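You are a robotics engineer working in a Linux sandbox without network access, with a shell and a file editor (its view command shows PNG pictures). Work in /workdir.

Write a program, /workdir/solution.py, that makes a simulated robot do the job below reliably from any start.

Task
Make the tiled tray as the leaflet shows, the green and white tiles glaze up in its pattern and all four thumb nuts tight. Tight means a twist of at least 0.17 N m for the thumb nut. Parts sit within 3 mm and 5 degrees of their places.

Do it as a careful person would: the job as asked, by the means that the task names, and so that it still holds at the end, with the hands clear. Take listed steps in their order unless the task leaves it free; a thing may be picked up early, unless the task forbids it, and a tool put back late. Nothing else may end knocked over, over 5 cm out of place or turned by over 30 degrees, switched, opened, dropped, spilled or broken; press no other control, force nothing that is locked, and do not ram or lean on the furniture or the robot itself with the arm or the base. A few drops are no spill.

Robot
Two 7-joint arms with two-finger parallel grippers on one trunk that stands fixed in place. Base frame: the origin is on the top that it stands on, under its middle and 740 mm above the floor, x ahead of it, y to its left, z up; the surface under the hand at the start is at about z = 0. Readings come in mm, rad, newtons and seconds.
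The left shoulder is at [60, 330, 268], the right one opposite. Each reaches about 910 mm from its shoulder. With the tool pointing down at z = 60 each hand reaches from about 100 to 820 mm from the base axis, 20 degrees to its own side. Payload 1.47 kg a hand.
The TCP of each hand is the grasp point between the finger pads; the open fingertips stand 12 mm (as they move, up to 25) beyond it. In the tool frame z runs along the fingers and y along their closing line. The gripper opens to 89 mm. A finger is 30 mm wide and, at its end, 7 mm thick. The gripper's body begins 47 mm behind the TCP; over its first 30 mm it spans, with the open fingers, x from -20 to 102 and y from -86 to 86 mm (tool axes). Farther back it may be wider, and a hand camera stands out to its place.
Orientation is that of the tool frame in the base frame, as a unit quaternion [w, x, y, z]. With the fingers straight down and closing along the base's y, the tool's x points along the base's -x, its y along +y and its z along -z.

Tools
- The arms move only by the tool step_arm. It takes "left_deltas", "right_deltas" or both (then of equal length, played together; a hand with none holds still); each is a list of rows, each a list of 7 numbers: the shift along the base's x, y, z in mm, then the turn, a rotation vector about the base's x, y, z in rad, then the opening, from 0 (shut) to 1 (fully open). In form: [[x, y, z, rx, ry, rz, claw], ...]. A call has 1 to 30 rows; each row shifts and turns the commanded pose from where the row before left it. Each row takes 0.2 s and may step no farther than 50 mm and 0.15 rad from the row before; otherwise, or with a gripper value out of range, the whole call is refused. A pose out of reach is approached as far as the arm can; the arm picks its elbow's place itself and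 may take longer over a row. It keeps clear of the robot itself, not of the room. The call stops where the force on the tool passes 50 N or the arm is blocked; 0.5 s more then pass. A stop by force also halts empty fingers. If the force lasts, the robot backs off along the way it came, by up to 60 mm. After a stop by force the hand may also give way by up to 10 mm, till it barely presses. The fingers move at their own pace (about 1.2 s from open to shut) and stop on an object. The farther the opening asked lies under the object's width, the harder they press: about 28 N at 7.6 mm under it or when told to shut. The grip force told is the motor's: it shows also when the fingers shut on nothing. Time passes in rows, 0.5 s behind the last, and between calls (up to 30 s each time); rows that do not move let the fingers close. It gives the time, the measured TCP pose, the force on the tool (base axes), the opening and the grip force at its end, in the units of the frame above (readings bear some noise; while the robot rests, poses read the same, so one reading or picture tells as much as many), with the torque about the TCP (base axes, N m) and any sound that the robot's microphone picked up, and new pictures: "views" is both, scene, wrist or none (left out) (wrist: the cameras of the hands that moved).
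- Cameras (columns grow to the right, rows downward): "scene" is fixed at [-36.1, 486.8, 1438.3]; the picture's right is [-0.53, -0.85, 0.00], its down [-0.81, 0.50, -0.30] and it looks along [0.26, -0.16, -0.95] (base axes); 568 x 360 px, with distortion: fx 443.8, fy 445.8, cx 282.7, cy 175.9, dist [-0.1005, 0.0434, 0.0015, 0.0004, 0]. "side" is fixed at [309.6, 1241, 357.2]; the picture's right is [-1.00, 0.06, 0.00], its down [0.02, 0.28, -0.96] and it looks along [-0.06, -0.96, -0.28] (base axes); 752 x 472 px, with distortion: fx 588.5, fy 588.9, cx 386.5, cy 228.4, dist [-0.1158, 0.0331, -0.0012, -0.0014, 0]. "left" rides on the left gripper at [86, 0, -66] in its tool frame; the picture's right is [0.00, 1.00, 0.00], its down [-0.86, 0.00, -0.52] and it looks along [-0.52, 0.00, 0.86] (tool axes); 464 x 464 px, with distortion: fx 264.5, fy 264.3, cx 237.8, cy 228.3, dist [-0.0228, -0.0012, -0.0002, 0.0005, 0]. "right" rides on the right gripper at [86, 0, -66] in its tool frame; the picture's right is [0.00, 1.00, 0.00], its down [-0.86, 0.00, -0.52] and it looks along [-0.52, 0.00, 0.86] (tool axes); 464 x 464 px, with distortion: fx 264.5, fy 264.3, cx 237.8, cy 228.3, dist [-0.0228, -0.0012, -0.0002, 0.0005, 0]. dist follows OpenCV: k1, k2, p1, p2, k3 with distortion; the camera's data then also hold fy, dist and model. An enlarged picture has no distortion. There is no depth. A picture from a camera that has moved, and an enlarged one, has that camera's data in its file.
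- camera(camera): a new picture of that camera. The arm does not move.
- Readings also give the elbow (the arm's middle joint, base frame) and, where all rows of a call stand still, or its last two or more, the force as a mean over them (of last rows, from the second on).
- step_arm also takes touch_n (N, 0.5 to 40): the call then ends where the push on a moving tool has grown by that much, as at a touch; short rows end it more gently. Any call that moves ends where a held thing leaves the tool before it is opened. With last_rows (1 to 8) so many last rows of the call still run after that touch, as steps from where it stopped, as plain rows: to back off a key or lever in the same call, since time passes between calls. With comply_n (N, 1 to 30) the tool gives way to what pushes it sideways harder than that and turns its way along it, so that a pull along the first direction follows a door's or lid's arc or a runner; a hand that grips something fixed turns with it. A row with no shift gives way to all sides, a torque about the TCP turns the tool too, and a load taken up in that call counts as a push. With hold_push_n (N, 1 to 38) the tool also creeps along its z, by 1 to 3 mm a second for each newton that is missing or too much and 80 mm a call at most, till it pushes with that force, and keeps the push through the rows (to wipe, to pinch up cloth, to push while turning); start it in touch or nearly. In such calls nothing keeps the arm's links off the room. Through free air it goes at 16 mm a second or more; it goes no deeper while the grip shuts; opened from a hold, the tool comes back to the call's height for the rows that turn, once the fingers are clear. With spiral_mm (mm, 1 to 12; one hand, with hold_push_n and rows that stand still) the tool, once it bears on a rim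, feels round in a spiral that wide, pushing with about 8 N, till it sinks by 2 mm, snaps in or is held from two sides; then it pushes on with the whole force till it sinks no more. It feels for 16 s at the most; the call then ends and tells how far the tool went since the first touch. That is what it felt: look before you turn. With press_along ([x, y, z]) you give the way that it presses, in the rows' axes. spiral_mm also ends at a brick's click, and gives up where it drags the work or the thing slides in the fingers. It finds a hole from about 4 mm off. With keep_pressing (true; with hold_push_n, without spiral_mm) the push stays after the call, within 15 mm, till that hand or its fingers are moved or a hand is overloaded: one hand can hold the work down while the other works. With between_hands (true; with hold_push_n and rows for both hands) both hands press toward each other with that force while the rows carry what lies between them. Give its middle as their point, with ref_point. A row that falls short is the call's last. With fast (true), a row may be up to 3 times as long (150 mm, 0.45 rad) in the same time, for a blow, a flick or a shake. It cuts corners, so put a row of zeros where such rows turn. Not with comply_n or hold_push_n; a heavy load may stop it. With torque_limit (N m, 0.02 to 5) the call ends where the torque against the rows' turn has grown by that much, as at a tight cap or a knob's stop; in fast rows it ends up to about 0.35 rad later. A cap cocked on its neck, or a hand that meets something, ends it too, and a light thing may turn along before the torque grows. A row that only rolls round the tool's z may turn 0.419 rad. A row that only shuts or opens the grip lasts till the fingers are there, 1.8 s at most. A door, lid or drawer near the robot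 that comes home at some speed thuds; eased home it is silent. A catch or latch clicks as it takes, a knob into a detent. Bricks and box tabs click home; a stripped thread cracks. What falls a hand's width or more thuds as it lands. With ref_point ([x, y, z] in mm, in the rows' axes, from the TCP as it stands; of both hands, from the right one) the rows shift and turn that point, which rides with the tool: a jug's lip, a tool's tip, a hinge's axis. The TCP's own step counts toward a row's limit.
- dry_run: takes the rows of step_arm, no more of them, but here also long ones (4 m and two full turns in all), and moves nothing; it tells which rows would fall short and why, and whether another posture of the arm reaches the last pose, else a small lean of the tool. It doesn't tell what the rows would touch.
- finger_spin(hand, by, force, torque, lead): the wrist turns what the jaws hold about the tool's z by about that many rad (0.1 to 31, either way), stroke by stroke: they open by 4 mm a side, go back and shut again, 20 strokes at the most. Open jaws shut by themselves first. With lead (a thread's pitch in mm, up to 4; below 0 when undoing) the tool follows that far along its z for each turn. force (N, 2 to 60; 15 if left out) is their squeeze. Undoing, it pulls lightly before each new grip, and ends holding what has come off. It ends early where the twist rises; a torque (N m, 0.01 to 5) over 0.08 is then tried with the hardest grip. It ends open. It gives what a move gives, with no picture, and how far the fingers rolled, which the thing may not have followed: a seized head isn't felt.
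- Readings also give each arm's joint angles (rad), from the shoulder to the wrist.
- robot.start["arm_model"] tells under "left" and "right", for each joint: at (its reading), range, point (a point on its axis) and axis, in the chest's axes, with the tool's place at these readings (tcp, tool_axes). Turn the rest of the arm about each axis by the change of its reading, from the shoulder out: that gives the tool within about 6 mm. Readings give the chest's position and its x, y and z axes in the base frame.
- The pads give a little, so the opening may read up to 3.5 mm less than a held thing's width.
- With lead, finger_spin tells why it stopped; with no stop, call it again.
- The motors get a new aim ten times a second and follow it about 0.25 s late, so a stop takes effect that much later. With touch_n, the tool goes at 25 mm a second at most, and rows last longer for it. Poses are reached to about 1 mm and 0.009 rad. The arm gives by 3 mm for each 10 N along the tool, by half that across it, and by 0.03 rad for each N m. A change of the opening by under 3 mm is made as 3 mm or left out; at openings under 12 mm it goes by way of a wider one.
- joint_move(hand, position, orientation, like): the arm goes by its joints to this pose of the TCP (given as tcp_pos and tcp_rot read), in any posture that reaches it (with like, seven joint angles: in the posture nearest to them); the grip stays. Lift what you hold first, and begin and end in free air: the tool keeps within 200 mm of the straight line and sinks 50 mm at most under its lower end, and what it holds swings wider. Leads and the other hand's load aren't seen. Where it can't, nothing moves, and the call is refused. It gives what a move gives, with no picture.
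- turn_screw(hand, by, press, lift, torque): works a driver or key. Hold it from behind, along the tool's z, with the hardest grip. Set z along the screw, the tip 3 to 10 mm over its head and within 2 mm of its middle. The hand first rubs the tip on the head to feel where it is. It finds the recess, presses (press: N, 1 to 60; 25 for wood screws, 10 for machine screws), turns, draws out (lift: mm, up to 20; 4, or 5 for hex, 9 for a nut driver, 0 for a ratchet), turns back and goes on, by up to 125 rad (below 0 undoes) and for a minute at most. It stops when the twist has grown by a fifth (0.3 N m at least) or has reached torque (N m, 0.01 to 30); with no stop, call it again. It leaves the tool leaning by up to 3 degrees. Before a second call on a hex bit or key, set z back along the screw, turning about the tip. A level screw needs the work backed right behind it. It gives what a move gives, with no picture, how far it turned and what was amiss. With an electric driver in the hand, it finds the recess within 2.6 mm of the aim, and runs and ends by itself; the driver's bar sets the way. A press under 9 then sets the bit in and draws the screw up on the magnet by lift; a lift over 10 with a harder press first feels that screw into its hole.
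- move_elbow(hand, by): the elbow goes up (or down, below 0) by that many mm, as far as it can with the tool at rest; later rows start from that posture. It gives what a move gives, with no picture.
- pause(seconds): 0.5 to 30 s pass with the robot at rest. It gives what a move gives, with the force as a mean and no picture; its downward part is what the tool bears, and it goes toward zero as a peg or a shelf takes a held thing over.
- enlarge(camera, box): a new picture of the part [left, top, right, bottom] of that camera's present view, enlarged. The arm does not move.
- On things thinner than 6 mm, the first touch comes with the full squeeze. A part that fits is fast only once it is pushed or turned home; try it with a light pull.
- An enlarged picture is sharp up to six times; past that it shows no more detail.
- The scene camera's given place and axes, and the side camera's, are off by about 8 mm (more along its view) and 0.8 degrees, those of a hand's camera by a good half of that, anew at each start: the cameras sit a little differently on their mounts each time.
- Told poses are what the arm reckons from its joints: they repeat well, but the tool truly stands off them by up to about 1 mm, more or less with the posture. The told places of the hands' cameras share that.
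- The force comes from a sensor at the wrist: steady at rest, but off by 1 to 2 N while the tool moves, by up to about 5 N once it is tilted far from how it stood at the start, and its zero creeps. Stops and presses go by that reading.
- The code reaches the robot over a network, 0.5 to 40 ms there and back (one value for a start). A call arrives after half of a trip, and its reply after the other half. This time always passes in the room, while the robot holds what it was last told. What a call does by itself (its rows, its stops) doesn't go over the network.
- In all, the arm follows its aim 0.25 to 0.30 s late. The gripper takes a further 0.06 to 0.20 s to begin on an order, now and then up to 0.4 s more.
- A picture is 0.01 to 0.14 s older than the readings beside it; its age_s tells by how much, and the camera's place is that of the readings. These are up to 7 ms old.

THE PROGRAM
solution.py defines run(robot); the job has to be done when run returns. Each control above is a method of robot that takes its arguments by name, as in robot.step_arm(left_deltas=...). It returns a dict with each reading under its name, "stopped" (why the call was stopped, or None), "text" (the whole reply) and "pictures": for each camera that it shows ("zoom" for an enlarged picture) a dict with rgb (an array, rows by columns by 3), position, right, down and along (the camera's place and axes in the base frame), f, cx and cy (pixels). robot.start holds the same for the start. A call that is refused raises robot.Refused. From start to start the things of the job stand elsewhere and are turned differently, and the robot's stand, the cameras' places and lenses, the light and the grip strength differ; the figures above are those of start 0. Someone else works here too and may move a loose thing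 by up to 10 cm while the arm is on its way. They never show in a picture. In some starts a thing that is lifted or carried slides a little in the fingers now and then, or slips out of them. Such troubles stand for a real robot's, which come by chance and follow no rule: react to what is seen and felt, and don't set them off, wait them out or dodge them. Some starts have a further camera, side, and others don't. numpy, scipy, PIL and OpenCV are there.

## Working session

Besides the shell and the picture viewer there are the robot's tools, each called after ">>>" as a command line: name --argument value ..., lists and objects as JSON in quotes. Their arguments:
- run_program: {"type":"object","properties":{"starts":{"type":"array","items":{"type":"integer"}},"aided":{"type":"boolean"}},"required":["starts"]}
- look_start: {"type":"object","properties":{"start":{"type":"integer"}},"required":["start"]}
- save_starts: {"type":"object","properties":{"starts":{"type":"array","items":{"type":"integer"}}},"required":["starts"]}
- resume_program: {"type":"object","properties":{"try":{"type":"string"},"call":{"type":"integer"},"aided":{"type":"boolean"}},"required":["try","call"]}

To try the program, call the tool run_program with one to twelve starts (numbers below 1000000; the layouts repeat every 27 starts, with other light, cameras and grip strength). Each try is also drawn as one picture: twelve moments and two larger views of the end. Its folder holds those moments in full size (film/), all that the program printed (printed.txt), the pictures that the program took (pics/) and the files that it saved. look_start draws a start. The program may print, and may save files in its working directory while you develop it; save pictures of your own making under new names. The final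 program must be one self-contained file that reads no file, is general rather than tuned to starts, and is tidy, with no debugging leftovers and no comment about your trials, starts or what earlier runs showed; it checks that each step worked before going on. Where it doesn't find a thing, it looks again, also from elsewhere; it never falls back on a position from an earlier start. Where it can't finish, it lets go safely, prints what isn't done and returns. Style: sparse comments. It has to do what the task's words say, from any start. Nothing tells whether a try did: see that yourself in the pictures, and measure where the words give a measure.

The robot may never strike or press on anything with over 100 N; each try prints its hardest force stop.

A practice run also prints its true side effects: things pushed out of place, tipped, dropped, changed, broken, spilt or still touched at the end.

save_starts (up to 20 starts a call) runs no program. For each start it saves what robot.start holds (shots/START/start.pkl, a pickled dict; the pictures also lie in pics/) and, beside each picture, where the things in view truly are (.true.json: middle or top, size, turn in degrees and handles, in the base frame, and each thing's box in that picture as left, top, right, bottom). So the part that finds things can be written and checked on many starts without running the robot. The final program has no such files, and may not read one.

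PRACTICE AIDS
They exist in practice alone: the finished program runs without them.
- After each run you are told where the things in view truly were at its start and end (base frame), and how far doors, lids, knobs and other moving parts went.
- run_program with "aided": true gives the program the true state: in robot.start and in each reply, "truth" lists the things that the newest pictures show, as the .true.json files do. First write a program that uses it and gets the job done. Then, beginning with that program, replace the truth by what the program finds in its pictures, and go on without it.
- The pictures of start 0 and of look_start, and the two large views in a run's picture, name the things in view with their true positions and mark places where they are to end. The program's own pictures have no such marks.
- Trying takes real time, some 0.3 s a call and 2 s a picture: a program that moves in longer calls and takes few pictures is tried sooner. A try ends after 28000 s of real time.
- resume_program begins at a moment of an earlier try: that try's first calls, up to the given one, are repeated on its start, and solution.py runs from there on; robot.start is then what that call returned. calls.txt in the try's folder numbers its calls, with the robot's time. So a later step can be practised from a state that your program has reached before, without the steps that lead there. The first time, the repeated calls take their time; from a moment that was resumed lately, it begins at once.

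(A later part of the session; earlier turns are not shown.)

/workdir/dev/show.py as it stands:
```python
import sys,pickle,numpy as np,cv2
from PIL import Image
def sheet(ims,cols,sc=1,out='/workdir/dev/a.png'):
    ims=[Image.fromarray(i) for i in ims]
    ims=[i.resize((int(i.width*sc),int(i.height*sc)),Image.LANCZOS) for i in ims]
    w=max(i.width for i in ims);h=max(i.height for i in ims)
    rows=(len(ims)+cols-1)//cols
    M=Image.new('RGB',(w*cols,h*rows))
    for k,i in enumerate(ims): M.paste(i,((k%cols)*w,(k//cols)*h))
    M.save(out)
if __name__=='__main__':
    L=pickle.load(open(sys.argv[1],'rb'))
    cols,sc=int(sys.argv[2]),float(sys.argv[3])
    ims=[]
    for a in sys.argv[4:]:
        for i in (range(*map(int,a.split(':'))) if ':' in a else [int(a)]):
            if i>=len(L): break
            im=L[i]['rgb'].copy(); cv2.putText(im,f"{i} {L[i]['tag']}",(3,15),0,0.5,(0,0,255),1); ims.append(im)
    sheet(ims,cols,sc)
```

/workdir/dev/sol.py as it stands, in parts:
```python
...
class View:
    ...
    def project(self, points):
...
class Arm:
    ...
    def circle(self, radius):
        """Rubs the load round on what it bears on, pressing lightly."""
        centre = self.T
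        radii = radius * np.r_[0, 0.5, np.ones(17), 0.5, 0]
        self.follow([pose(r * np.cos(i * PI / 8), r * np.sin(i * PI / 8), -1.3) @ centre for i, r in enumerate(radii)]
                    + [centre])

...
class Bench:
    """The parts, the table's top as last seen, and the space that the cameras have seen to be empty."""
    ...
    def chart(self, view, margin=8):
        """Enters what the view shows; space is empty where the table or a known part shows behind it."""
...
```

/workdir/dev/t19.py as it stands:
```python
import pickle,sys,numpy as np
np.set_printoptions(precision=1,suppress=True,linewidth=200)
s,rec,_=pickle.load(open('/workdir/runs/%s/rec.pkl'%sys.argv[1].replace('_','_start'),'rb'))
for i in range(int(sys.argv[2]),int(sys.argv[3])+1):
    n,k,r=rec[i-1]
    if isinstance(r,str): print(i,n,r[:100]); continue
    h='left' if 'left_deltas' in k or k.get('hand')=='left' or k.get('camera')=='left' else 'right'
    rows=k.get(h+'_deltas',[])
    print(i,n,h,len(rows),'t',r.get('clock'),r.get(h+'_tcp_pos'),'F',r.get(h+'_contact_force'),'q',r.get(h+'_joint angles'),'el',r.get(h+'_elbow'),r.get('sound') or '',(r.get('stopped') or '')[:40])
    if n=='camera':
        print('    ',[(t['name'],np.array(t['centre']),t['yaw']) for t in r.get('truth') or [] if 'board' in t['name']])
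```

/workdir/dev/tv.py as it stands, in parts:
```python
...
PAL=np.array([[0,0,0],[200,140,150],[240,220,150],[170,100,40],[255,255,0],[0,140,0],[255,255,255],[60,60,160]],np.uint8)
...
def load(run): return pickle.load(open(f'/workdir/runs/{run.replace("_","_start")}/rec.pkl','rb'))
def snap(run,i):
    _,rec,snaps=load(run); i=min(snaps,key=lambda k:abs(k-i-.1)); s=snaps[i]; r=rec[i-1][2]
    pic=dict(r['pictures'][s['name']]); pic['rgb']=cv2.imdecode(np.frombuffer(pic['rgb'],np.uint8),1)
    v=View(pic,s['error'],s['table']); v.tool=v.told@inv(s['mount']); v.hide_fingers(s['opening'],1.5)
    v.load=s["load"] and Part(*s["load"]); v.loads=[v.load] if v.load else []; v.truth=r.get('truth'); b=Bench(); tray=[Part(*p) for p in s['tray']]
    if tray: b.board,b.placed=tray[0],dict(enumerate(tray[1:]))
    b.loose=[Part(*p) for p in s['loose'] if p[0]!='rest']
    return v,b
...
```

>>> run_program --starts '[113,131,125,134,111,112,117,108,109,114,116,119]'

```text
start 113: the program ran to its end; ended at 1746 s after 804 calls; force stops 0; side effects: none; picture: runs/027_start113/film.png
truly, at the start (base frame, mm): tray board middle [253.0, 343.0, 19.0], turned 10.0 degrees; long rail middle [85.0, 187.0, 10.0], turned -178.0 degrees; short rail middle [192.0, -101.0, 10.0], turned 78.0 degrees; long rail middle [437.0, -157.0, 10.0], turned -100.0 degrees; short rail middle [99.0, 39.0, 10.0], turned 93.0 degrees; white tile middle [339.0, 619.0, 17.0], turned -12.0 degrees; white tile middle [33.0, 666.0, 17.0], turned 27.0 degrees; green tile middle [108.0, 520.0, 17.0], turned 27.0 degrees; green tile middle [70.0, 593.0, 17.0], turned 27.0 degrees; green tile middle [321.0, 539.0, 17.0], turned -12.0 degrees; green tile middle [356.0,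 699.0, 17.0], turned -12.0 degrees; thumb nut middle [396.0, 121.0, 8.0], turned 111.0 degrees; thumb nut middle [364.0, -122.0, 8.0], turned 116.0 degrees; thumb nut middle [221.0, 121.0, 8.0], turned -148.0 degrees; thumb nut middle [282.0, 41.0, 8.0], turned -162.0 degrees; leaflet middle [563.0, 243.0, 133.0], turned -88.0 degrees
truly, at the end (base frame, mm): tray board middle [288.0, 135.0, 19.0], turned 33.0 degrees; long rail middle [241.0, 208.0, 20.0], turned -147.0 degrees; short rail middle [195.0, 74.0, 20.0], turned -57.0 degrees; long rail middle [335.0, 63.0, 20.0], turned -147.0 degrees; short rail middle [382.0, 195.0, 20.0], turned -57.0 degrees; white tile middle [295.0, 171.0, 15.0], turned -56.0 degrees; white tile middle [280.0, 101.0, 15.0], turned -56.0 degrees; green tile middle [239.0, 72.0, 15.0], turned 124.0 degrees; green tile middle [219.0, 150.0, 15.0], turned 33.0 degrees; green tile middle [358.0, 120.0, 15.0], turned -147.0 degrees; green tile middle [337.0, 199.0, 15.0], turned -56.0 degrees; thumb nut middle [242.0, 3.0, 38.0], turned 126.0 degrees; thumb nut middle [428.0, 124.0, 38.0], turned 69.0 degrees; thumb nut middle [334.0, 268.0, 38.0], turned -82.0 degrees; thumb nut middle [148.0, 147.0, 38.0], turned -98.0 degrees; leaflet middle [563.0, 243.0, 133.0], turned -88.0 degrees
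sim 1746 real 2207 cpu 91 placed 14 tight 4

start 131: the program ran to its end; ended at 1710 s after 769 calls; force stops 0; side effects: none; picture: runs/027_start131/film.png
truly, at the start (base frame, mm): tray board middle [284.0, 308.0, 19.0], turned 158.0 degrees; long rail middle [169.0, 10.0, 10.0], turned 84.0 degrees; short rail middle [351.0, -38.0, 10.0], turned -82.0 degrees; long rail middle [268.0, -36.0, 10.0], turned -84.0 degrees; short rail middle [586.0, -52.0, 10.0], turned 58.0 degrees; white tile middle [449.0, 578.0, 17.0], turned 7.0 degrees; white tile middle [133.0, 660.0, 17.0], turned 36.0 degrees; green tile middle [230.0, 528.0, 17.0], turned 36.0 degrees; green tile middle [182.0, 594.0, 17.0], turned 36.0 degrees; green tile middle [459.0, 497.0, 17.0], turned 7.0 degrees; green tile middle [439.0, 660.0, 17.0], turned 7.0 degrees; thumb nut middle [429.0, -23.0, 8.0], turned -153.0 degrees; thumb nut middle [465.0, -193.0, 8.0], turned -88.0 degrees; thumb nut middle [233.0, 130.0, 8.0], turned -66.0 degrees; thumb nut middle [286.0, 143.0, 8.0], turned 57.0 degrees; tile rest middle [449.0, 578.0, 6.0], turned -83.0 degrees
truly, at the end (base frame, mm): tray board middle [368.0, 124.0, 19.0], turned 113.0 degrees; long rail middle [448.0, 158.0, 20.0], turned 113.0 degrees; short rail middle [413.0, 22.0, 20.0], turned 23.0 degrees; long rail middle [289.0, 90.0, 20.0], turned -67.0 degrees; short rail middle [324.0, 226.0, 20.0], turned 23.0 degrees; white tile middle [401.0, 111.0, 15.0], turned 23.0 degrees; white tile middle [334.0, 138.0, 15.0], turned 24.0 degrees; green tile middle [314.0, 184.0, 15.0], turned 23.0 degrees; green tile middle [395.0, 192.0, 15.0], turned 113.0 degrees; green tile middle [423.0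, 64.0, 15.0], turned -157.0 degrees; green tile middle [342.0, 56.0, 15.0], turned -67.0 degrees; thumb nut middle [491.0, 56.0, 38.0], turned -120.0 degrees; thumb nut middle [404.0, 260.0, 38.0], turned -25.0 degrees; thumb nut middle [246.0, 192.0, 38.0], turned 37.0 degrees; thumb nut middle [333.0, -12.0, 38.0], turned -179.0 degrees; leaflet middle [642.0, 364.0, 133.0], turned -87.0 degrees
sim 1710 real 2139 cpu 119 placed 14 tight 4 57:part slipped out of fingers | 300:part slipped out of fingers | 396:part slipped out of fingers

start 125: the program ran to its end; ended at 1508 s after 700 calls; force stops 0; side effects: none; picture: runs/027_start125/film.png
truly, at the start (base frame, mm): tray board middle [315.0, 202.0, 19.0], turned -97.0 degrees; long rail middle [416.0, -262.0, 10.0], turned 8.0 degrees; short rail middle [495.0, 44.0, 10.0], turned 88.0 degrees; long rail middle [236.0, -74.0, 10.0], turned -103.0 degrees; short rail middle [102.0, -18.0, 10.0], turned 89.0 degrees; white tile middle [426.0, 468.0, 17.0], turned -19.0 degrees; white tile middle [214.0, 553.0, 17.0], turned 15.0 degrees; green tile middle [257.0, 394.0, 17.0], turned 15.0 degrees; green tile middle [235.0, 473.0, 17.0], turned 15.0 degrees; green tile middle [400.0, 391.0, 17.0], turned -19.0 degrees; green tile middle [453.0, 546.0, 17.0], turned -19.0 degrees; thumb nut middle [457.0, 252.0, 8.0], turned 149.0 degrees; thumb nut middle [351.0, 7.0, 8.0], turned 19.0 degrees; thumb nut middle [447.0, -168.0, 8.0], turned -153.0 degrees; thumb nut middle [317.0, -41.0, 8.0], turned -115.0 degrees; tile rest middle [426.0, 468.0, 6.0], turned -109.0 degrees
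truly, at the end (base frame, mm): tray board middle [286.0, 140.0, 19.0], turned -121.0 degrees; long rail middle [212.0, 185.0, 20.0], turned 59.0 degrees; short rail middle [228.0, 45.0, 20.0], turned -31.0 degrees; long rail middle [360.0, 96.0, 20.0], turned -121.0 degrees; short rail middle [344.0, 235.0, 20.0], turned 149.0 degrees; white tile middle [293.0, 104.0, 15.0], turned -31.0 degrees; white tile middle [277.0, 174.0, 15.0], turned 149.0 degrees; green tile middle [269.0, 61.0, 15.0], turned -31.0 degrees; green tile middle [303.0, 218.0, 15.0], turned -32.0 degrees; green tile middle [356.0, 156.0, 15.0], turned -122.0 degrees; green tile middle [217.0, 122.0, 15.0], turned 59.0 degrees; thumb nut middle [155.0, 89.0, 38.0], turned -147.0 degrees; thumb nut middle [302.0, 1.0, 38.0], turned 13.0 degrees; thumb nut middle [269.0, 280.0, 38.0], turned -72.0 degrees; thumb nut middle [417.0, 191.0, 38.0], turned -44.0 degrees; tile rest middle [235.0, 473.0, 6.0], turned -75.0 degrees
sim 1508 real 1912 cpu 45 placed 14 tight 4 79:fingers missed long rail

start 134: the program ran to its end; ended at 1340 s after 614 calls; force stops 0; side effects: none; picture: runs/027_start134/film.png
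truly, at the start (base frame, mm): tray board middle [263.0, 135.0, 19.0], turned -176.0 degrees; long rail middle [220.0, -133.0, 10.0], turned -88.0 degrees; short rail middle [107.0, -92.0, 10.0], turned 85.0 degrees; long rail middle [292.0, -205.0, 10.0], turned -92.0 degrees; short rail middle [397.0, -226.0, 10.0], turned 103.0 degrees; white tile middle [460.0, 418.0, 17.0], turned 12.0 degrees; white tile middle [270.0, 468.0, 17.0], turned 6.0 degrees; green tile middle [288.0, 305.0, 17.0], turned 6.0 degrees; green tile middle [279.0, 387.0, 17.0], turned 6.0 degrees; green tile middle [478.0, 338.0, 17.0], turned 12.0 degrees; green tile middle [443.0, 498.0, 17.0], turned 12.0 degrees; thumb nut middle [584.0, -258.0, 8.0], turned -85.0 degrees; thumb nut middle [510.0, -265.0, 8.0], turned 95.0 degrees; thumb nut middle [342.0, -23.0, 8.0], turned -150.0 degrees; thumb nut middle [479.0, -150.0, 8.0], turned -157.0 degrees; leaflet middle [639.0, 56.0, 133.0], turned -82.0 degrees
truly, at the end (base frame, mm): tray board middle [265.0, 75.0, 19.0], turned -154.0 degrees; long rail middle [228.0, 152.0, 20.0], turned 26.0 degrees; short rail middle [165.0, 26.0, 20.0], turned 116.0 degrees; long rail middle [302.0, -3.0, 20.0], turned -154.0 degrees; short rail middle [365.0, 123.0, 20.0], turned -65.0 degrees; white tile middle [277.0, 109.0, 15.0], turned -64.0 degrees; white tile middle [254.0, 40.0, 15.0], turned -64.0 degrees; green tile middle [332.0, 51.0, 15.0], turned 26.0 degrees; green tile middle [209.0, 19.0, 15.0], turned -64.0 degrees; green tile middle [321.0, 130.0, 15.0], turned -64.0 degrees; green tile middle [197.0, 97.0, 15.0], turned 26.0 degrees; thumb nut middle [402.0, 45.0, 38.0], turned 69.0 degrees; thumb nut middle [202.0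, -51.0, 38.0], turned 112.0 degrees; thumb nut middle [328.0, 200.0, 38.0], turned -119.0 degrees; thumb nut middle [128.0, 104.0, 38.0], turned -73.0 degrees; tile rest middle [279.0, 387.0, 6.0], turned -84.0 degrees
sim 1340 real 1765 cpu 55 placed 14 tight 4 332:fingers missed thumb nut

start 111: the program ran to its end; ended at 1595 s after 707 calls; force stops 0; side effects: none; picture: runs/027_start111/film.png
truly, at the start (base frame, mm): tray board middle [363.0, 329.0, 19.0], turned -174.0 degrees; long rail middle [89.0, 123.0, 10.0], turned -84.0 degrees; short rail middle [197.0, 67.0, 10.0], turned -94.0 degrees; long rail middle [249.0, 12.0, 10.0], turned -95.0 degrees; short rail middle [356.0, 78.0, 10.0], turned -87.0 degrees; white tile middle [456.0, 616.0, 17.0], turned 5.0 degrees; white tile middle [161.0, 586.0, 17.0], turned -13.0 degrees; green tile middle [124.0, 426.0, 17.0], turned -13.0 degrees; green tile middle [142.0, 506.0, 17.0], turned -13.0 degrees; green tile middle [463.0, 534.0, 17.0], turned 5.0 degrees; green tile middle [448.0, 697.0, 17.0], turned 5.0 degrees; thumb nut middle [147.0, 234.0, 8.0], turned 89.0 degrees; thumb nut middle [424.0, 139.0, 8.0], turned 166.0 degrees; thumb nut middle [557.0, -44.0, 8.0], turned 38.0 degrees; thumb nut middle [448.0, 6.0, 8.0], turned -76.0 degrees; leaflet middle [623.0, 277.0, 133.0], turned -91.0 degrees
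truly, at the end (base frame, mm): tray board middle [360.0, 205.0, 19.0], turned 96.0 degrees; long rail middle [445.0, 214.0, 20.0], turned -84.0 degrees; short rail middle [349.0, 316.0, 20.0], turned 6.0 degrees; long rail middle [274.0, 197.0, 20.0], turned -85.0 degrees; short rail middle [370.0, 94.0, 20.0], turned 6.0 degrees; white tile middle [332.0, 228.0, 15.0], turned -175.0 degrees; white tile middle [388.0, 182.0, 15.0], turned 6.0 degrees; green tile middle [394.0, 131.0, 15.0], turned 6.0 degrees; green tile middle [328.0, 278.0, 15.0], turned 5.0 degrees; green tile middle [315.0, 150.0, 15.0], turned -84.0 degrees; green tile middle [407.0, 261.0, 15.0], turned -84.0 degrees; thumb nut middle [434.0, 324.0, 38.0], turned -6.0 degrees; thumb nut middle [263.0, 307.0, 38.0], turned -128.0 degrees; thumb nut middle [285.0, 86.0, 38.0], turned 59.0 degrees; thumb nut middle [456.0, 103.0, 38.0], turned -62.0 degrees; leaflet middle [623.0, 277.0, 133.0], turned -91.0 degrees
sim 1595 real 2028 cpu 94 placed 14 tight 4

start 112: the program ran to its end; ended at 1567 s after 686 calls; force stops 0; side effects: none; picture: runs/027_start112/film.png
truly, at the start (base frame, mm): tray board middle [285.0, 187.0, 19.0], turned -76.0 degrees; long rail middle [241.0, -120.0, 10.0], turned -92.0 degrees; short rail middle [325.0, -96.0, 10.0], turned -89.0 degrees; long rail middle [287.0, -100.0, 10.0], turned -90.0 degrees; short rail middle [386.0, -123.0, 10.0], turned -87.0 degrees; white tile middle [424.0, 508.0, 17.0], turned 11.0 degrees; white tile middle [256.0, 583.0, 17.0], turned 8.0 degrees; green tile middle [279.0, 421.0, 17.0], turned 8.0 degrees; green tile middle [268.0, 502.0, 17.0], turned 8.0 degrees; green tile middle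 [439.0, 427.0, 17.0], turned 11.0 degrees; green tile middle [408.0, 588.0, 17.0], turned 11.0 degrees; thumb nut middle [169.0, -30.0, 8.0], turned -165.0 degrees; thumb nut middle [460.0, -166.0, 8.0], turned -15.0 degrees; thumb nut middle [530.0, -71.0, 8.0], turned -8.0 degrees; thumb nut middle [478.0, 48.0, 8.0], turned -54.0 degrees; tile rest middle [424.0, 508.0, 6.0], turned -79.0 degrees
truly, at the end (base frame, mm): tray board middle [315.0, 73.0, 19.0], turned -75.0 degrees; long rail middle [232.0, 51.0, 20.0], turned -75.0 degrees; short rail middle [345.0, -34.0, 20.0], turned -165.0 degrees; long rail middle [399.0, 96.0, 20.0], turned -75.0 degrees; short rail middle [286.0, 181.0, 20.0], turned 15.0 degrees; white tile middle [284.0, 91.0, 15.0], turned -164.0 degrees; white tile middle [346.0, 56.0, 15.0], turned 16.0 degrees; green tile middle [361.0, 7.0, 15.0], turned 16.0 degrees; green tile middle [280.0, 11.0, 15.0], turned -75.0 degrees; green tile middle [271.0, 141.0, 15.0], turned 15.0 degrees; green tile middle [352.0, 136.0, 15.0], turned -75.0 degrees; thumb nut middle [427.0, -11.0, 38.0], turned -128.0 degrees; thumb nut middle [203.0, 158.0, 38.0], turned 74.0 degrees; thumb nut middle [261.0, -56.0, 38.0], turned 49.0 degrees; thumb nut middle [369.0, 203.0, 38.0], turned 142.0 degrees; leaflet middle [643.0, 236.0, 133.0], turned -86.0 degrees
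sim 1566 real 1993 cpu 87 placed 14 tight 4 296:fingers missed green tile | 602:part slipped out of fingers

start 117: the program ran to its end; ended at 107 s after 71 calls; force stops 0; side effects: none; picture: runs/027_start117/film.png
truly, at the start (base frame, mm): tray board middle [458.0, -159.0, 19.0], turned -1.0 degrees; long rail middle [743.0, -115.0, 10.0], turned -1.0 degrees; short rail middle [684.0, -244.0, 10.0], turned -146.0 degrees; long rail middle [778.0, -55.0, 10.0], turned 169.0 degrees; short rail middle [845.0, 33.0, 10.0], turned -172.0 degrees; white tile middle [284.0, 61.0, 17.0], turned 112.0 degrees; white tile middle [54.0, -153.0, 17.0], turned 108.0 degrees; green tile middle [210.0, -103.0, 17.0], turned 108.0 degrees; green tile middle [132.0, -128.0, 17.0], turned 108.0 degrees; green tile middle [360.0, 92.0, 17.0], turned 112.0 degrees; green tile middle [208.0, 29.0, 17.0], turned 112.0 degrees; thumb nut middle [582.0, 5.0, 8.0], turned 33.0 degrees; thumb nut middle [478.0, 29.0, 8.0], turned -30.0 degrees; thumb nut middle [822.0, 186.0, 8.0], turned -11.0 degrees; thumb nut middle [746.0, 158.0, 8.0], turned 131.0 degrees; leaflet middle [421.0, 314.0, 133.0], turned -12.0 degrees
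truly, at the end (base frame, mm): tray board middle [458.0, -159.0, 19.0], turned -1.0 degrees; long rail middle [743.0, -115.0, 10.0], turned -1.0 degrees; short rail middle [684.0, -244.0, 10.0], turned -146.0 degrees; long rail middle [778.0, -55.0, 10.0], turned 169.0 degrees; short rail middle [845.0, 33.0, 10.0], turned -172.0 degrees; white tile middle [284.0, 61.0, 17.0], turned 112.0 degrees; white tile middle [54.0, -153.0, 17.0], turned 108.0 degrees; green tile middle [210.0, -103.0, 17.0], turned 108.0 degrees; green tile middle [132.0, -128.0, 17.0], turned 108.0 degrees; green tile middle [360.0, 92.0, 17.0], turned 112.0 degrees; green tile middle [208.0, 29.0, 17.0], turned 112.0 degrees; thumb nut middle [582.0, 5.0, 8.0], turned 33.0 degrees; thumb nut middle [478.0, 29.0, 8.0], turned -30.0 degrees; thumb nut middle [822.0, 186.0, 8.0], turned -11.0 degrees; thumb nut middle [746.0, 158.0, 8.0], turned 131.0 degrees; tile rest middle [284.0, 61.0, 6.0], turned 22.0 degrees
The tray is not finished: the left hand did not get to its aim. Still to be fitted: long rail, long rail, white tile, white tile, green tile, green tile, green tile, green tile, short rail, short rail, thumb nut, thumb nut, thumb nut, thumb nut.
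sim 107 real 105 cpu 11 placed 0 tight 0 11:left hand did not get to its aim | 21:left hand did not get to its aim | 28:left hand did not get to its aim

start 108: the program ran to its end; ended at 1557 s after 698 calls; force stops 0; side effects: none; picture: runs/027_start108/film.png
truly, at the start (base frame, mm): tray board middle [320.0, 306.0, 19.0], turned -99.0 degrees; long rail middle [243.0, -48.0, 10.0], turned -89.0 degrees; short rail middle [409.0, 13.0, 10.0], turned -67.0 degrees; long rail middle [286.0, -6.0, 10.0], turned -90.0 degrees; short rail middle [627.0, -29.0, 10.0], turned 96.0 degrees; white tile middle [412.0, 583.0, 17.0], turned -6.0 degrees; white tile middle [274.0, 664.0, 17.0], turned -32.0 degrees; green tile middle [188.0, 525.0, 17.0], turned -32.0 degrees; green tile middle [231.0, 594.0, 17.0], turned -32.0 degrees; green tile middle [404.0, 502.0, 17.0], turned -6.0 degrees; green tile middle [420.0, 665.0, 17.0], turned -6.0 degrees; thumb nut middle [113.0, 64.0, 8.0], turned 66.0 degrees; thumb nut middle [109.0, -14.0, 8.0], turned 20.0 degrees; thumb nut middle [480.0, 332.0, 8.0], turned 32.0 degrees; thumb nut middle [485.0, 264.0, 8.0], turned 22.0 degrees; tile rest middle [412.0, 583.0, 6.0], turned -96.0 degrees
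truly, at the end (base frame, mm): tray board middle [352.0, 275.0, 19.0], turned -99.0 degrees; long rail middle [438.0, 261.0, 20.0], turned 81.0 degrees; short rail middle [371.0, 384.0, 20.0], turned -9.0 degrees; long rail middle [267.0, 289.0, 20.0], turned -100.0 degrees; short rail middle [335.0, 165.0, 20.0], turned -9.0 degrees; white tile middle [332.0, 306.0, 15.0], turned -9.0 degrees; white tile middle [373.0, 246.0, 15.0], turned 171.0 degrees; green tile middle [339.0, 355.0, 15.0], turned 171.0 degrees; green tile middle [367.0, 196.0, 15.0], turned 171.0 degrees; green tile middle [295.0, 233.0, 15.0], turned -99.0 degrees; green tile middle [411.0, 317.0, 15.0], turned -99.0 degrees; thumb nut middle [455.0, 370.0, 38.0], turned 148.0 degrees; thumb nut middle [419.0, 151.0, 38.0], turned 95.0 degrees; thumb nut middle [249.0, 180.0, 38.0], turned -125.0 degrees; thumb nut middle [286.0, 399.0, 38.0], turned 20.0 degrees; leaflet middle [677.0, 339.0, 133.0], turned -92.0 degrees
sim 1557 real 2016 cpu 60 placed 14 tight 4

start 109: the program ran to its end; ended at 2726 s after 1361 calls; force stops 1, the hardest at 50 N; side effects: none; picture: runs/027_start109/film.png
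truly, at the start (base frame, mm): tray board middle [400.0, 311.0, 19.0], turned -78.0 degrees; long rail middle [108.0, -84.0, 10.0], turned -98.0 degrees; short rail middle [182.0, 258.0, 10.0], turned 80.0 degrees; long rail middle [292.0, -39.0, 10.0], turned -72.0 degrees; short rail middle [649.0, -39.0, 10.0], turned -55.0 degrees; white tile middle [411.0, 639.0, 17.0], turned 6.0 degrees; white tile middle [171.0, 697.0, 17.0], turned 18.0 degrees; green tile middle [222.0, 541.0, 17.0], turned 18.0 degrees; green tile middle [197.0, 619.0, 17.0], turned 18.0 degrees; green tile middle [419.0, 558.0, 17.0], turned 6.0 degrees; green tile middle [403.0, 721.0, 17.0], turned 6.0 degrees; thumb nut middle [127.0, 188.0, 8.0], turned -170.0 degrees; thumb nut middle [493.0, 47.0, 8.0], turned 147.0 degrees; thumb nut middle [450.0, 63.0, 8.0], turned -84.0 degrees; thumb nut middle [305.0, 128.0, 8.0], turned -109.0 degrees; tile rest middle [197.0, 619.0, 6.0], turned -72.0 degrees
truly, at the end (base frame, mm): tray board middle [379.0, 341.0, 19.0], turned -100.0 degrees; long rail middle [464.0, 328.0, 20.0], turned 81.0 degrees; short rail middle [398.0, 450.0, 20.0], turned 171.0 degrees; long rail middle [294.0, 355.0, 20.0], turned -100.0 degrees; short rail middle [361.0, 232.0, 20.0], turned -9.0 degrees; white tile middle [360.0, 371.0, 15.0], turned -9.0 degrees; white tile middle [402.0, 313.0, 15.0], turned 171.0 degrees; green tile middle [393.0, 262.0, 15.0], turned -8.0 degrees; green tile middle [367.0, 420.0, 15.0], turned 171.0 degrees; green tile middle [437.0, 383.0, 15.0], turned 81.0 degrees; green tile middle [322.0, 300.0, 15.0], turned -99.0 degrees; thumb nut middle [482.0, 436.0, 38.0], turned 37.0 degrees; thumb nut middle [445.0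, 217.0, 38.0], turned 145.0 degrees; thumb nut middle [312.0, 465.0, 38.0], turned -48.0 degrees; thumb nut middle [276.0, 246.0, 38.0], turned -57.0 degrees; leaflet middle [644.0, 322.0, 133.0], turned -91.0 degrees
sim 2726 real 3326 cpu 123 placed 14 tight 4 217:part slipped out of fingers | 370:green tile slipped out of fingers | 498:green tile does not go into its place | 678:short rail does not go into its place | 806:short rail does not go into its place | 1089:part slipped out of fingers | 1208:left hand did not get to its aim

start 114: the program ran to its end; ended at 1445 s after 702 calls; force stops 0; side effects: none; picture: runs/027_start114/film.png
truly, at the start (base frame, mm): tray board middle [317.0, 9.0, 19.0], turned 179.0 degrees; long rail middle [224.0, -337.0, 10.0], turned -91.0 degrees; short rail middle [47.0, -173.0, 10.0], turned 154.0 degrees; long rail middle [296.0, -314.0, 10.0], turned -83.0 degrees; short rail middle [543.0, -378.0, 10.0], turned 132.0 degrees; white tile middle [402.0, 290.0, 17.0], turned -4.0 degrees; white tile middle [252.0, 360.0, 17.0], turned -26.0 degrees; green tile middle [179.0, 213.0, 17.0], turned -26.0 degrees; green tile middle [216.0, 286.0, 17.0], turned -26.0 degrees; green tile middle [396.0, 208.0, 17.0], turned -4.0 degrees; green tile middle [408.0, 371.0, 17.0], turned -4.0 degrees; thumb nut middle [286.0, -153.0, 8.0], turned 83.0 degrees; thumb nut middle [459.0, -191.0, 8.0], turned 171.0 degrees; thumb nut middle [431.0, -293.0, 8.0], turned -87.0 degrees; thumb nut middle [473.0, -80.0, 8.0], turned -72.0 degrees; tile rest middle [402.0, 290.0, 6.0], turned -94.0 degrees
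truly, at the end (base frame, mm): tray board middle [287.0, 7.0, 19.0], turned 178.0 degrees; long rail middle [285.0, -80.0, 20.0], turned 178.0 degrees; short rail middle [399.0, 3.0, 20.0], turned 88.0 degrees; long rail middle [291.0, 94.0, 20.0], turned 178.0 degrees; short rail middle [176.0, 12.0, 20.0], turned 88.0 degrees; white tile middle [314.0, 32.0, 15.0], turned 88.0 degrees; white tile middle [260.0, -17.0, 15.0], turned -92.0 degrees; green tile middle [365.0, 30.0, 15.0], turned -92.0 degrees; green tile middle [210.0, -14.0, 15.0], turned 88.0 degrees; green tile middle [337.0, -45.0, 15.0], turned 178.0 degrees; green tile middle [239.0, 61.0, 15.0], turned -2.0 degrees; thumb nut middle [173.0, -75.0, 38.0], turned 138.0 degrees; thumb nut middle [395.0, -83.0, 38.0], turned 82.0 degrees; thumb nut middle [402.0, 89.0, 38.0], turned 29.0 degrees; thumb nut middle [180.0, 97.0, 38.0], turned 168.0 degrees; tile rest middle [216.0, 286.0, 6.0], turned -116.0 degrees
sim 1445 real 1769 cpu 65 placed 14 tight 4

start 116: the program ran to its end; ended at 1617 s after 689 calls; force stops 0; side effects: none; picture: runs/027_start116/film.png
truly, at the start (base frame, mm): tray board middle [408.0, 207.0, 19.0], turned -52.0 degrees; long rail middle [8.0, 164.0, 10.0], turned 50.0 degrees; short rail middle [114.0, 136.0, 10.0], turned 61.0 degrees; long rail middle [140.0, 38.0, 10.0], turned -136.0 degrees; short rail middle [261.0, -92.0, 10.0], turned -135.0 degrees; white tile middle [634.0, 340.0, 17.0], turned -25.0 degrees; white tile middle [589.0, 520.0, 17.0], turned -56.0 degrees; green tile middle [453.0, 428.0, 17.0], turned -56.0 degrees; green tile middle [521.0, 474.0, 17.0], turned -56.0 degrees; green tile middle [599.0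, 266.0, 17.0], turned -25.0 degrees; green tile middle [669.0, 414.0, 17.0], turned -25.0 degrees; thumb nut middle [394.0, 14.0, 8.0], turned -180.0 degrees; thumb nut middle [214.0, -259.0, 8.0], turned -86.0 degrees; thumb nut middle [399.0, -45.0, 8.0], turned -148.0 degrees; thumb nut middle [324.0, 68.0, 8.0], turned -76.0 degrees; leaflet middle [623.0, -31.0, 133.0], turned -130.0 degrees
truly, at the end (base frame, mm): tray board middle [349.0, 205.0, 19.0], turned -30.0 degrees; long rail middle [394.0, 280.0, 20.0], turned 149.0 degrees; short rail middle [253.0, 262.0, 20.0], turned -121.0 degrees; long rail middle [305.0, 131.0, 20.0], turned -30.0 degrees; short rail middle [445.0, 149.0, 20.0], turned -121.0 degrees; white tile middle [385.0, 214.0, 15.0], turned 58.0 degrees; white tile middle [315.0, 196.0, 15.0], turned -121.0 degrees; green tile middle [428.0, 189.0, 15.0], turned -121.0 degrees; green tile middle [272.0, 222.0, 15.0], turned -121.0 degrees; green tile middle [367.0, 137.0, 15.0], turned 150.0 degrees; green tile middle [333.0, 274.0, 15.0], turned 149.0 degrees; thumb nut middle [402.0, 75.0, 38.0], turned 159.0 degrees; thumb nut middle [210.0, 187.0, 38.0], turned -79.0 degrees; thumb nut middle [297.0, 336.0, 38.0], turned -67.0 degrees; thumb nut middle [489.0, 223.0, 38.0], turned -99.0 degrees; tile rest middle [521.0, 474.0, 6.0], turned -146.0 degrees
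sim 1618 real 2032 cpu 84 placed 14 tight 4 435:fingers missed thumb nut

start 119: the program ran to its end; ended at 1580 s after 777 calls; force stops 0; side effects: none; picture: runs/027_start119/film.png
truly, at the start (base frame, mm): tray board middle [325.0, -200.0, 19.0], turned -90.0 degrees; long rail middle [139.0, -299.0, 10.0], turned 93.0 degrees; short rail middle [207.0, -598.0, 10.0], turned 100.0 degrees; long rail middle [369.0, -497.0, 10.0], turned -82.0 degrees; short rail middle [505.0, -276.0, 10.0], turned -87.0 degrees; white tile middle [430.0, 122.0, 17.0], turned 5.0 degrees; white tile middle [233.0, 186.0, 17.0], turned -27.0 degrees; green tile middle [159.0, 39.0, 17.0], turned -27.0 degrees; green tile middle [196.0, 112.0, 17.0], turned -27.0 degrees; green tile middle [437.0, 41.0, 17.0], turned 5.0 degrees; green tile middle [423.0, 204.0, 17.0], turned 5.0 degrees; thumb nut middle [455.0, -220.0, 8.0], turned 86.0 degrees; thumb nut middle [453.0, -351.0, 8.0], turned 80.0 degrees; thumb nut middle [229.0, -365.0, 8.0], turned -78.0 degrees; thumb nut middle [654.0, -519.0, 8.0], turned -78.0 degrees; tile rest middle [430.0, 122.0, 6.0], turned -85.0 degrees
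truly, at the end (base frame, mm): tray board middle [358.0, -199.0, 19.0], turned -68.0 degrees; long rail middle [277.0, -232.0, 20.0], turned -68.0 degrees; short rail middle [315.0, -95.0, 20.0], turned -158.0 degrees; long rail middle [437.0, -165.0, 20.0], turned 112.0 degrees; short rail middle [400.0, -300.0, 20.0], turned -157.0 degrees; white tile middle [324.0, -184.0, 15.0], turned -158.0 degrees; white tile middle [391.0, -211.0, 15.0], turned 22.0 degrees; green tile middle [412.0, -258.0, 15.0], turned -157.0 degrees; green tile middle [386.0, -131.0, 15.0], turned 113.0 degrees; green tile middle [331.0, -264.0, 15.0], turned -68.0 degrees; green tile middle [304.0, -138.0, 15.0], turned -158.0 degrees; thumb nut middle [236.0, -129.0, 38.0], turned -155.0 degrees; thumb nut middle [479.0, -268.0, 38.0], turned -155.0 degrees; thumb nut middle [395.0, -63.0, 38.0], turned 60.0 degrees; thumb nut middle [321.0, -334.0, 38.0], turned 77.0 degrees; leaflet middle [675.0, -248.0, 133.0], turned -99.0 degrees
sim 1580 real 1889 cpu 58 placed 14 tight 4 82:part slipped out of fingers | 109:part slipped out of fingers | 179:long rail has slid too far in fingers | 196:long rail is no longer where it was
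```

```bash
cd /workdir; ls runs/027_start117 runs/027_start109; W=190 dev/lg 027_117 0 80 | head -70
```

```text
runs/027_start109:
calls.txt
film
film.png
out.txt
pics
printed.txt
rec.pkl
solution.py
states.pkl

runs/027_start117:
calls.txt
film
film.png
out.txt
pics
printed.txt
rec.pkl
solution.py
states.pkl
5 find_board
5 go L (381.3,-160.0,300.0|-0.0) r586 roll-2.2 rows7 risk 0.14 max 0.14 q35 [-0.4 -0.1] elb 42
5 go R (266.4,-471.1,330.0|-139.9) r250 roll1.3 rows18 risk 8.58 max 8.58 q35 [-0.7 -0.5] elb 191
8 track 20 -> True ['0.99/1.00/0.27'] b(461.0,-158.1,0.0|-0.6) 
9 calibrate R 30
9 go R (410.6,-97.6,300.0|-50.2) r421 roll1.7 rows12 risk 0.16 max 7.31 q35 [-0.5 -0.4] elb 195
9 go L (400.1,330.1,330.0|105.5) r340 roll-1.3 rows14 risk 0.05 max 0.11 q35 [-0.3 0.1] elb 18
10 STOP step_arm stopped in row 14 (left hand): the arm was blocked (forearm on something outside)
11 MISHAP the left hand did not get to its aim
11 free_hands
16 find_board
16 go L (312.2,-139.9,300.0|30.5) r533 roll-1.5 rows10 risk 0.08 max 0.08 q35 [-0.5 -0.1] elb 42
18 track 20 -> True ['1.00/0.87/0.38'] b(461.9,-156.9,0.0|-0.6) 
19 calibrate R 30
19 go R (411.3,-96.6,300.0|-50.0) r422 roll1.7 rows12 risk 0.12 max 7.18 q35 [-0.5 -0.4] elb 194
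19 go L (310.1,330.1,330.0|105.5) r250 roll-1.3 rows14 risk 0.06 max 0.14 q35 [-0.2 0. ] elb 11
20 STOP step_arm stopped in row 12 (left hand): the arm was blocked (forearm on something outside)
21 MISHAP the left hand did not get to its aim
21 free_hands
26 find_board
26 go R (516.4,-24.9,300.0|-72.5) r549 roll1.3 rows16 risk 0.07 max 7.87 q35 [-0.5 -0.4] elb 194
26 go L (298.9,404.0,330.0|122.7) r250 roll-1.3 rows18 risk 0.11 max 0.14 q35 [-0.3 -0.1] elb 22
27 STOP step_arm stopped in row 18 (left hand): the arm was blocked (forearm on something outside)
28 MISHAP the left hand did not get to its aim
28 free_hands
33 find_board
33 go R (430.4,-159.5,300.0|-140.1) r408 roll0.3 rows10 risk 0.12 max 7.57 q35 [-0.5 -0.4] elb 193
35 track 20 -> True ['0.99/0.90/0.27'] b(458.0,-159.3,0.0|-0.3) 
36 calibrate R 30
36 go R (407.6,-98.9,300.0|-50.1) r417 roll1.7 rows12 risk 0.13 max 0.13 q35 [-0.2 -0. ] elb 12
38 go R (533.1,-135.7,300.0|-162.6) r511 roll-0.1 rows15 risk 0.07 max 0.12 q35 [-0.2 -0.1] elb 15
40 go R (451.1,-237.7,300.0|85.0) r402 roll-1.9 rows15 risk 0.17 max 0.17 q35 [-0.3 0. ] elb 7
42 go R (452.2,-152.3,105.0|130.1) r430 roll-1.3 rows6 risk 0.07 max 0.15 q35 [-0.3 -0.1] elb 25
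44 go R (460.7,-167.9,105.0|-72.7) r432 roll1.5 rows20 risk 0.09 max 0.09 q35 [-0.3 0. ] elb 5
46 mount [-1.4 1.7 -1. 3.2 0.5 7.5] 0.99 b(458.4,-158.8,0.0|-0.6) 
46 + new tn(477.8,28.8,0.0|46.4) 
46 + new tn(581.7,4.8,0.0|-179.9) 
46 + new gt(358.8,92.7,12.0|112.3) 
46 + new sr(684.3,-243.5,0.0|34.2) 
46 + new gt(209.2,-102.6,12.0|107.8) 
47 calibrate L 0.80
47 go L (383.1,-181.8,300.0|17.0) r605 roll-1.8 rows14 risk 0.14 max 0.14 q35 [-0.6 -0. ] elb 8
47 go R (266.4,-471.1,330.0|-139.9) r250 roll1.3 rows12 risk 8.37 max 8.37 q35 [-0.1 0. ] elb 2
50 go L (519.3,-109.0,300.0|-140.7) r635 roll1.4 rows26 risk 0.26 max 0.26 q35 [-0. 0.] elb 3
53 unwind -> None [ 0.9 0.6 -0.2 0.9 0.1 1.6 1.4] (519.9,-108.2,299.9|-140.7 t0.3)
54 go L (495.6,-89.5,300.0|-118.2) r605 roll1.8 rows3 risk 0.14 max 0.15 q35 [-0.2 0.1] elb 12
56 go L (449.7,-161.5,105.0|-162.7) r627 roll1.2 rows6 risk 0.09 max 0.11 q35 [-0.2 0.1] elb 18
58 go L (462.6,-150.8,105.0|61.8) r627 roll-1.2 rows17 risk 0.09 max 0.09 q35 [-0.1 0. ] elb 7
60 mount [-3.5 -2.2 3. 4.5 6. 5.6] 1.00 b(458.1,-158.7,0.0|-0.7) 
60 + new lr(743.6,-115.0,0.0|179.2) 
60 + new wt(283.2,60.9,12.0|112.3) 
60 + new gt(206.9,30.2,12.0|112.2) 
61 go L (479.3,362.7,300.0|151.7) r420 roll-0.6 rows14 risk 0.05 max 0.07 q35 [ 0.4 -0.3] elb 44
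63 go L (458.4,252.6,300.0|174.6) r406 roll0.1 rows3 risk 0.03 max 0.03 q35 [-0.1 -0. ] elb 3
65 - gone wt(283.2,60.9,12.0|112.3) 
65 + new wt(283.3,60.0,12.0|112.4) 
65 go L (368.4,352.6,300.0|174.6) r309 roll-0.2 rows4 risk 0.04 max 0.04 q35 [0.1 0. ] elb 9
67 go L (-84.6,124.6,300.0|106.9) r251 roll0.9 rows27 risk 3.40 max 8.64 q35 [-0.1 -0. ] elb 13
68 STOP step_arm stopped in row 15 (left hand): the arm was blocked (upper arm on something outside)
69 free_hands
```

View /workdir/runs/027_start117/film.png

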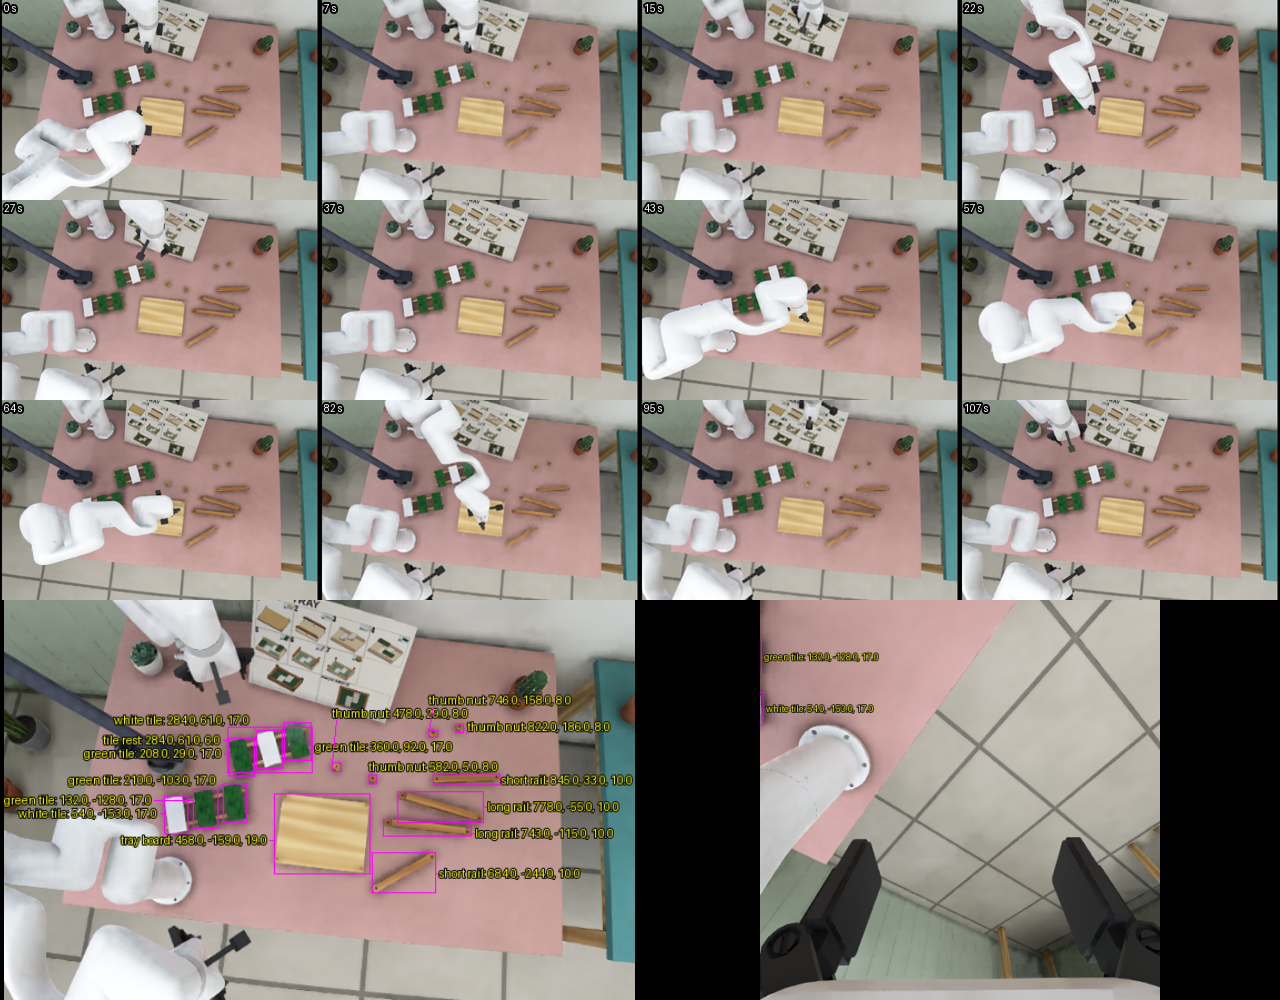

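```bash
cd /workdir; for c in 10 20 27 62 64 66 68; do python3 dev/t19.py 027_117 $c $c | head -1; done; grep -h "blocked" runs/0[012]*/out.txt | sed 's/.*blocked//' | cut -c1-45 | sort | uniq -c; grep -l "on something outside" runs/0*/out.txt | tr '\n' ' '; cd dev; cat > t34.py <<'EOF'
from tv import *
run=sys.argv[1]; upto=int(sys.argv[2]); _,rec,snaps=load(run); b=Bench()
for i,(n,k,r) in enumerate(rec[:upto],1):
    if n=='camera':
        if k['camera']=='scene':
            pic=dict(r['pictures']['scene']); pic['rgb']=cv2.imdecode(np.frombuffer(pic['rgb'],np.uint8),1); sv=View(pic); b.chart(sv,20)
        else: b.chart(snap(run,i)[0])
im=PAL[b.seen].copy(); im[~b.top]//=2
g=b.cells.astype(float); g[...,2]=0
fine=cv2.resize(g,None,fx=4,fy=4); orth=cv2.remap(sv.rgb,sv.project(fine).astype(np.float32),None,cv2.INTER_LINEAR).astype(np.uint8)
ims=[]
for a in (cv2.resize(im,None,fx=4,fy=4,interpolation=0),orth):
    P=lambda x,y:(int((y+1100)*.4+2),int((x+400)*.4+2))
    for x in range(-200,1001,200):
        for y in range(-800,801,200): cv2.circle(a,P(x,y),2 if x or y else 5,(255,0,0),-1)
    ims.append(np.ascontiguousarray(a[::-1,::-1]))
sheet(ims,2)
EOF
python3 t34.py 027_117 20
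```

```text
10 step_arm left 14 t 13.8 [404.0, 324.5, 330.0] F [0.0, 0.0, 0.0] q [0.698, -0.55, -0.513, 2.182, -0.262, 1.452, -1.049] el [-11.0, 423.0, 542.2]  stopped in row 14 (left hand): the arm w
20 step_arm left 14 t 25.2 [378.0, 222.4, 319.2] F [0.0, -0.1, 0.1] q [0.81, -0.536, -0.372, 2.238, -0.185, 1.408, -1.189] el [-0.0, 420.9, 545.0]  stopped in row 12 (left hand): the arm w
27 step_arm left 18 t 35.0 [387.9, 391.6, 326.9] F [-0.1, 0.0, 0.0] q [0.447, -0.578, -0.466, 2.22, -0.26, 1.447, -1.037] el [-39.0, 403.0, 539.2]  stopped in row 18 (left hand): the arm w
62 step_arm left 14 t 93.2 [479.1, 363.0, 299.4] F [-0.2, 0.0, 0.2] q [-0.012, -0.201, -0.059, 2.049, -0.012, 1.292, -0.555] el [52.9, 333.0, 566.0]  
64 step_arm left 3 t 94.9 [457.9, 252.0, 300.7] F [0.1, 0.1, 0.2] q [0.052, -0.251, 0.126, 2.093, 0.03, 1.299, 0.073] el [36.9, 325.1, 565.2]  
66 step_arm left 4 t 97.1 [368.8, 353.1, 299.4] F [0.1, -0.3, 0.0] q [0.003, -0.581, -0.061, 2.36, -0.031, 1.367, -0.14] el [-57.0, 333.9, 542.1]  
68 step_arm left 27 t 103.8 [89.6, 71.8, 305.9] F [0.2, 0.0, 0.0] q [0.791, -0.873, 0.438, 2.435, 0.323, 1.532, -0.555] el [-91.9, 452.2, 493.0]  stopped in row 15 (left hand): the arm w
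      1  (arm near the other arm); the commanded pose
     13  (forearm on something outside); the commande
      3  (upper arm on something outside); the comman
      4 ; the commanded pose is now the measured one
runs/015_start9/out.txt runs/016_start9/out.txt runs/024_start63/out.txt runs/026_start89/out.txt runs/027_start117/out.txt 
```

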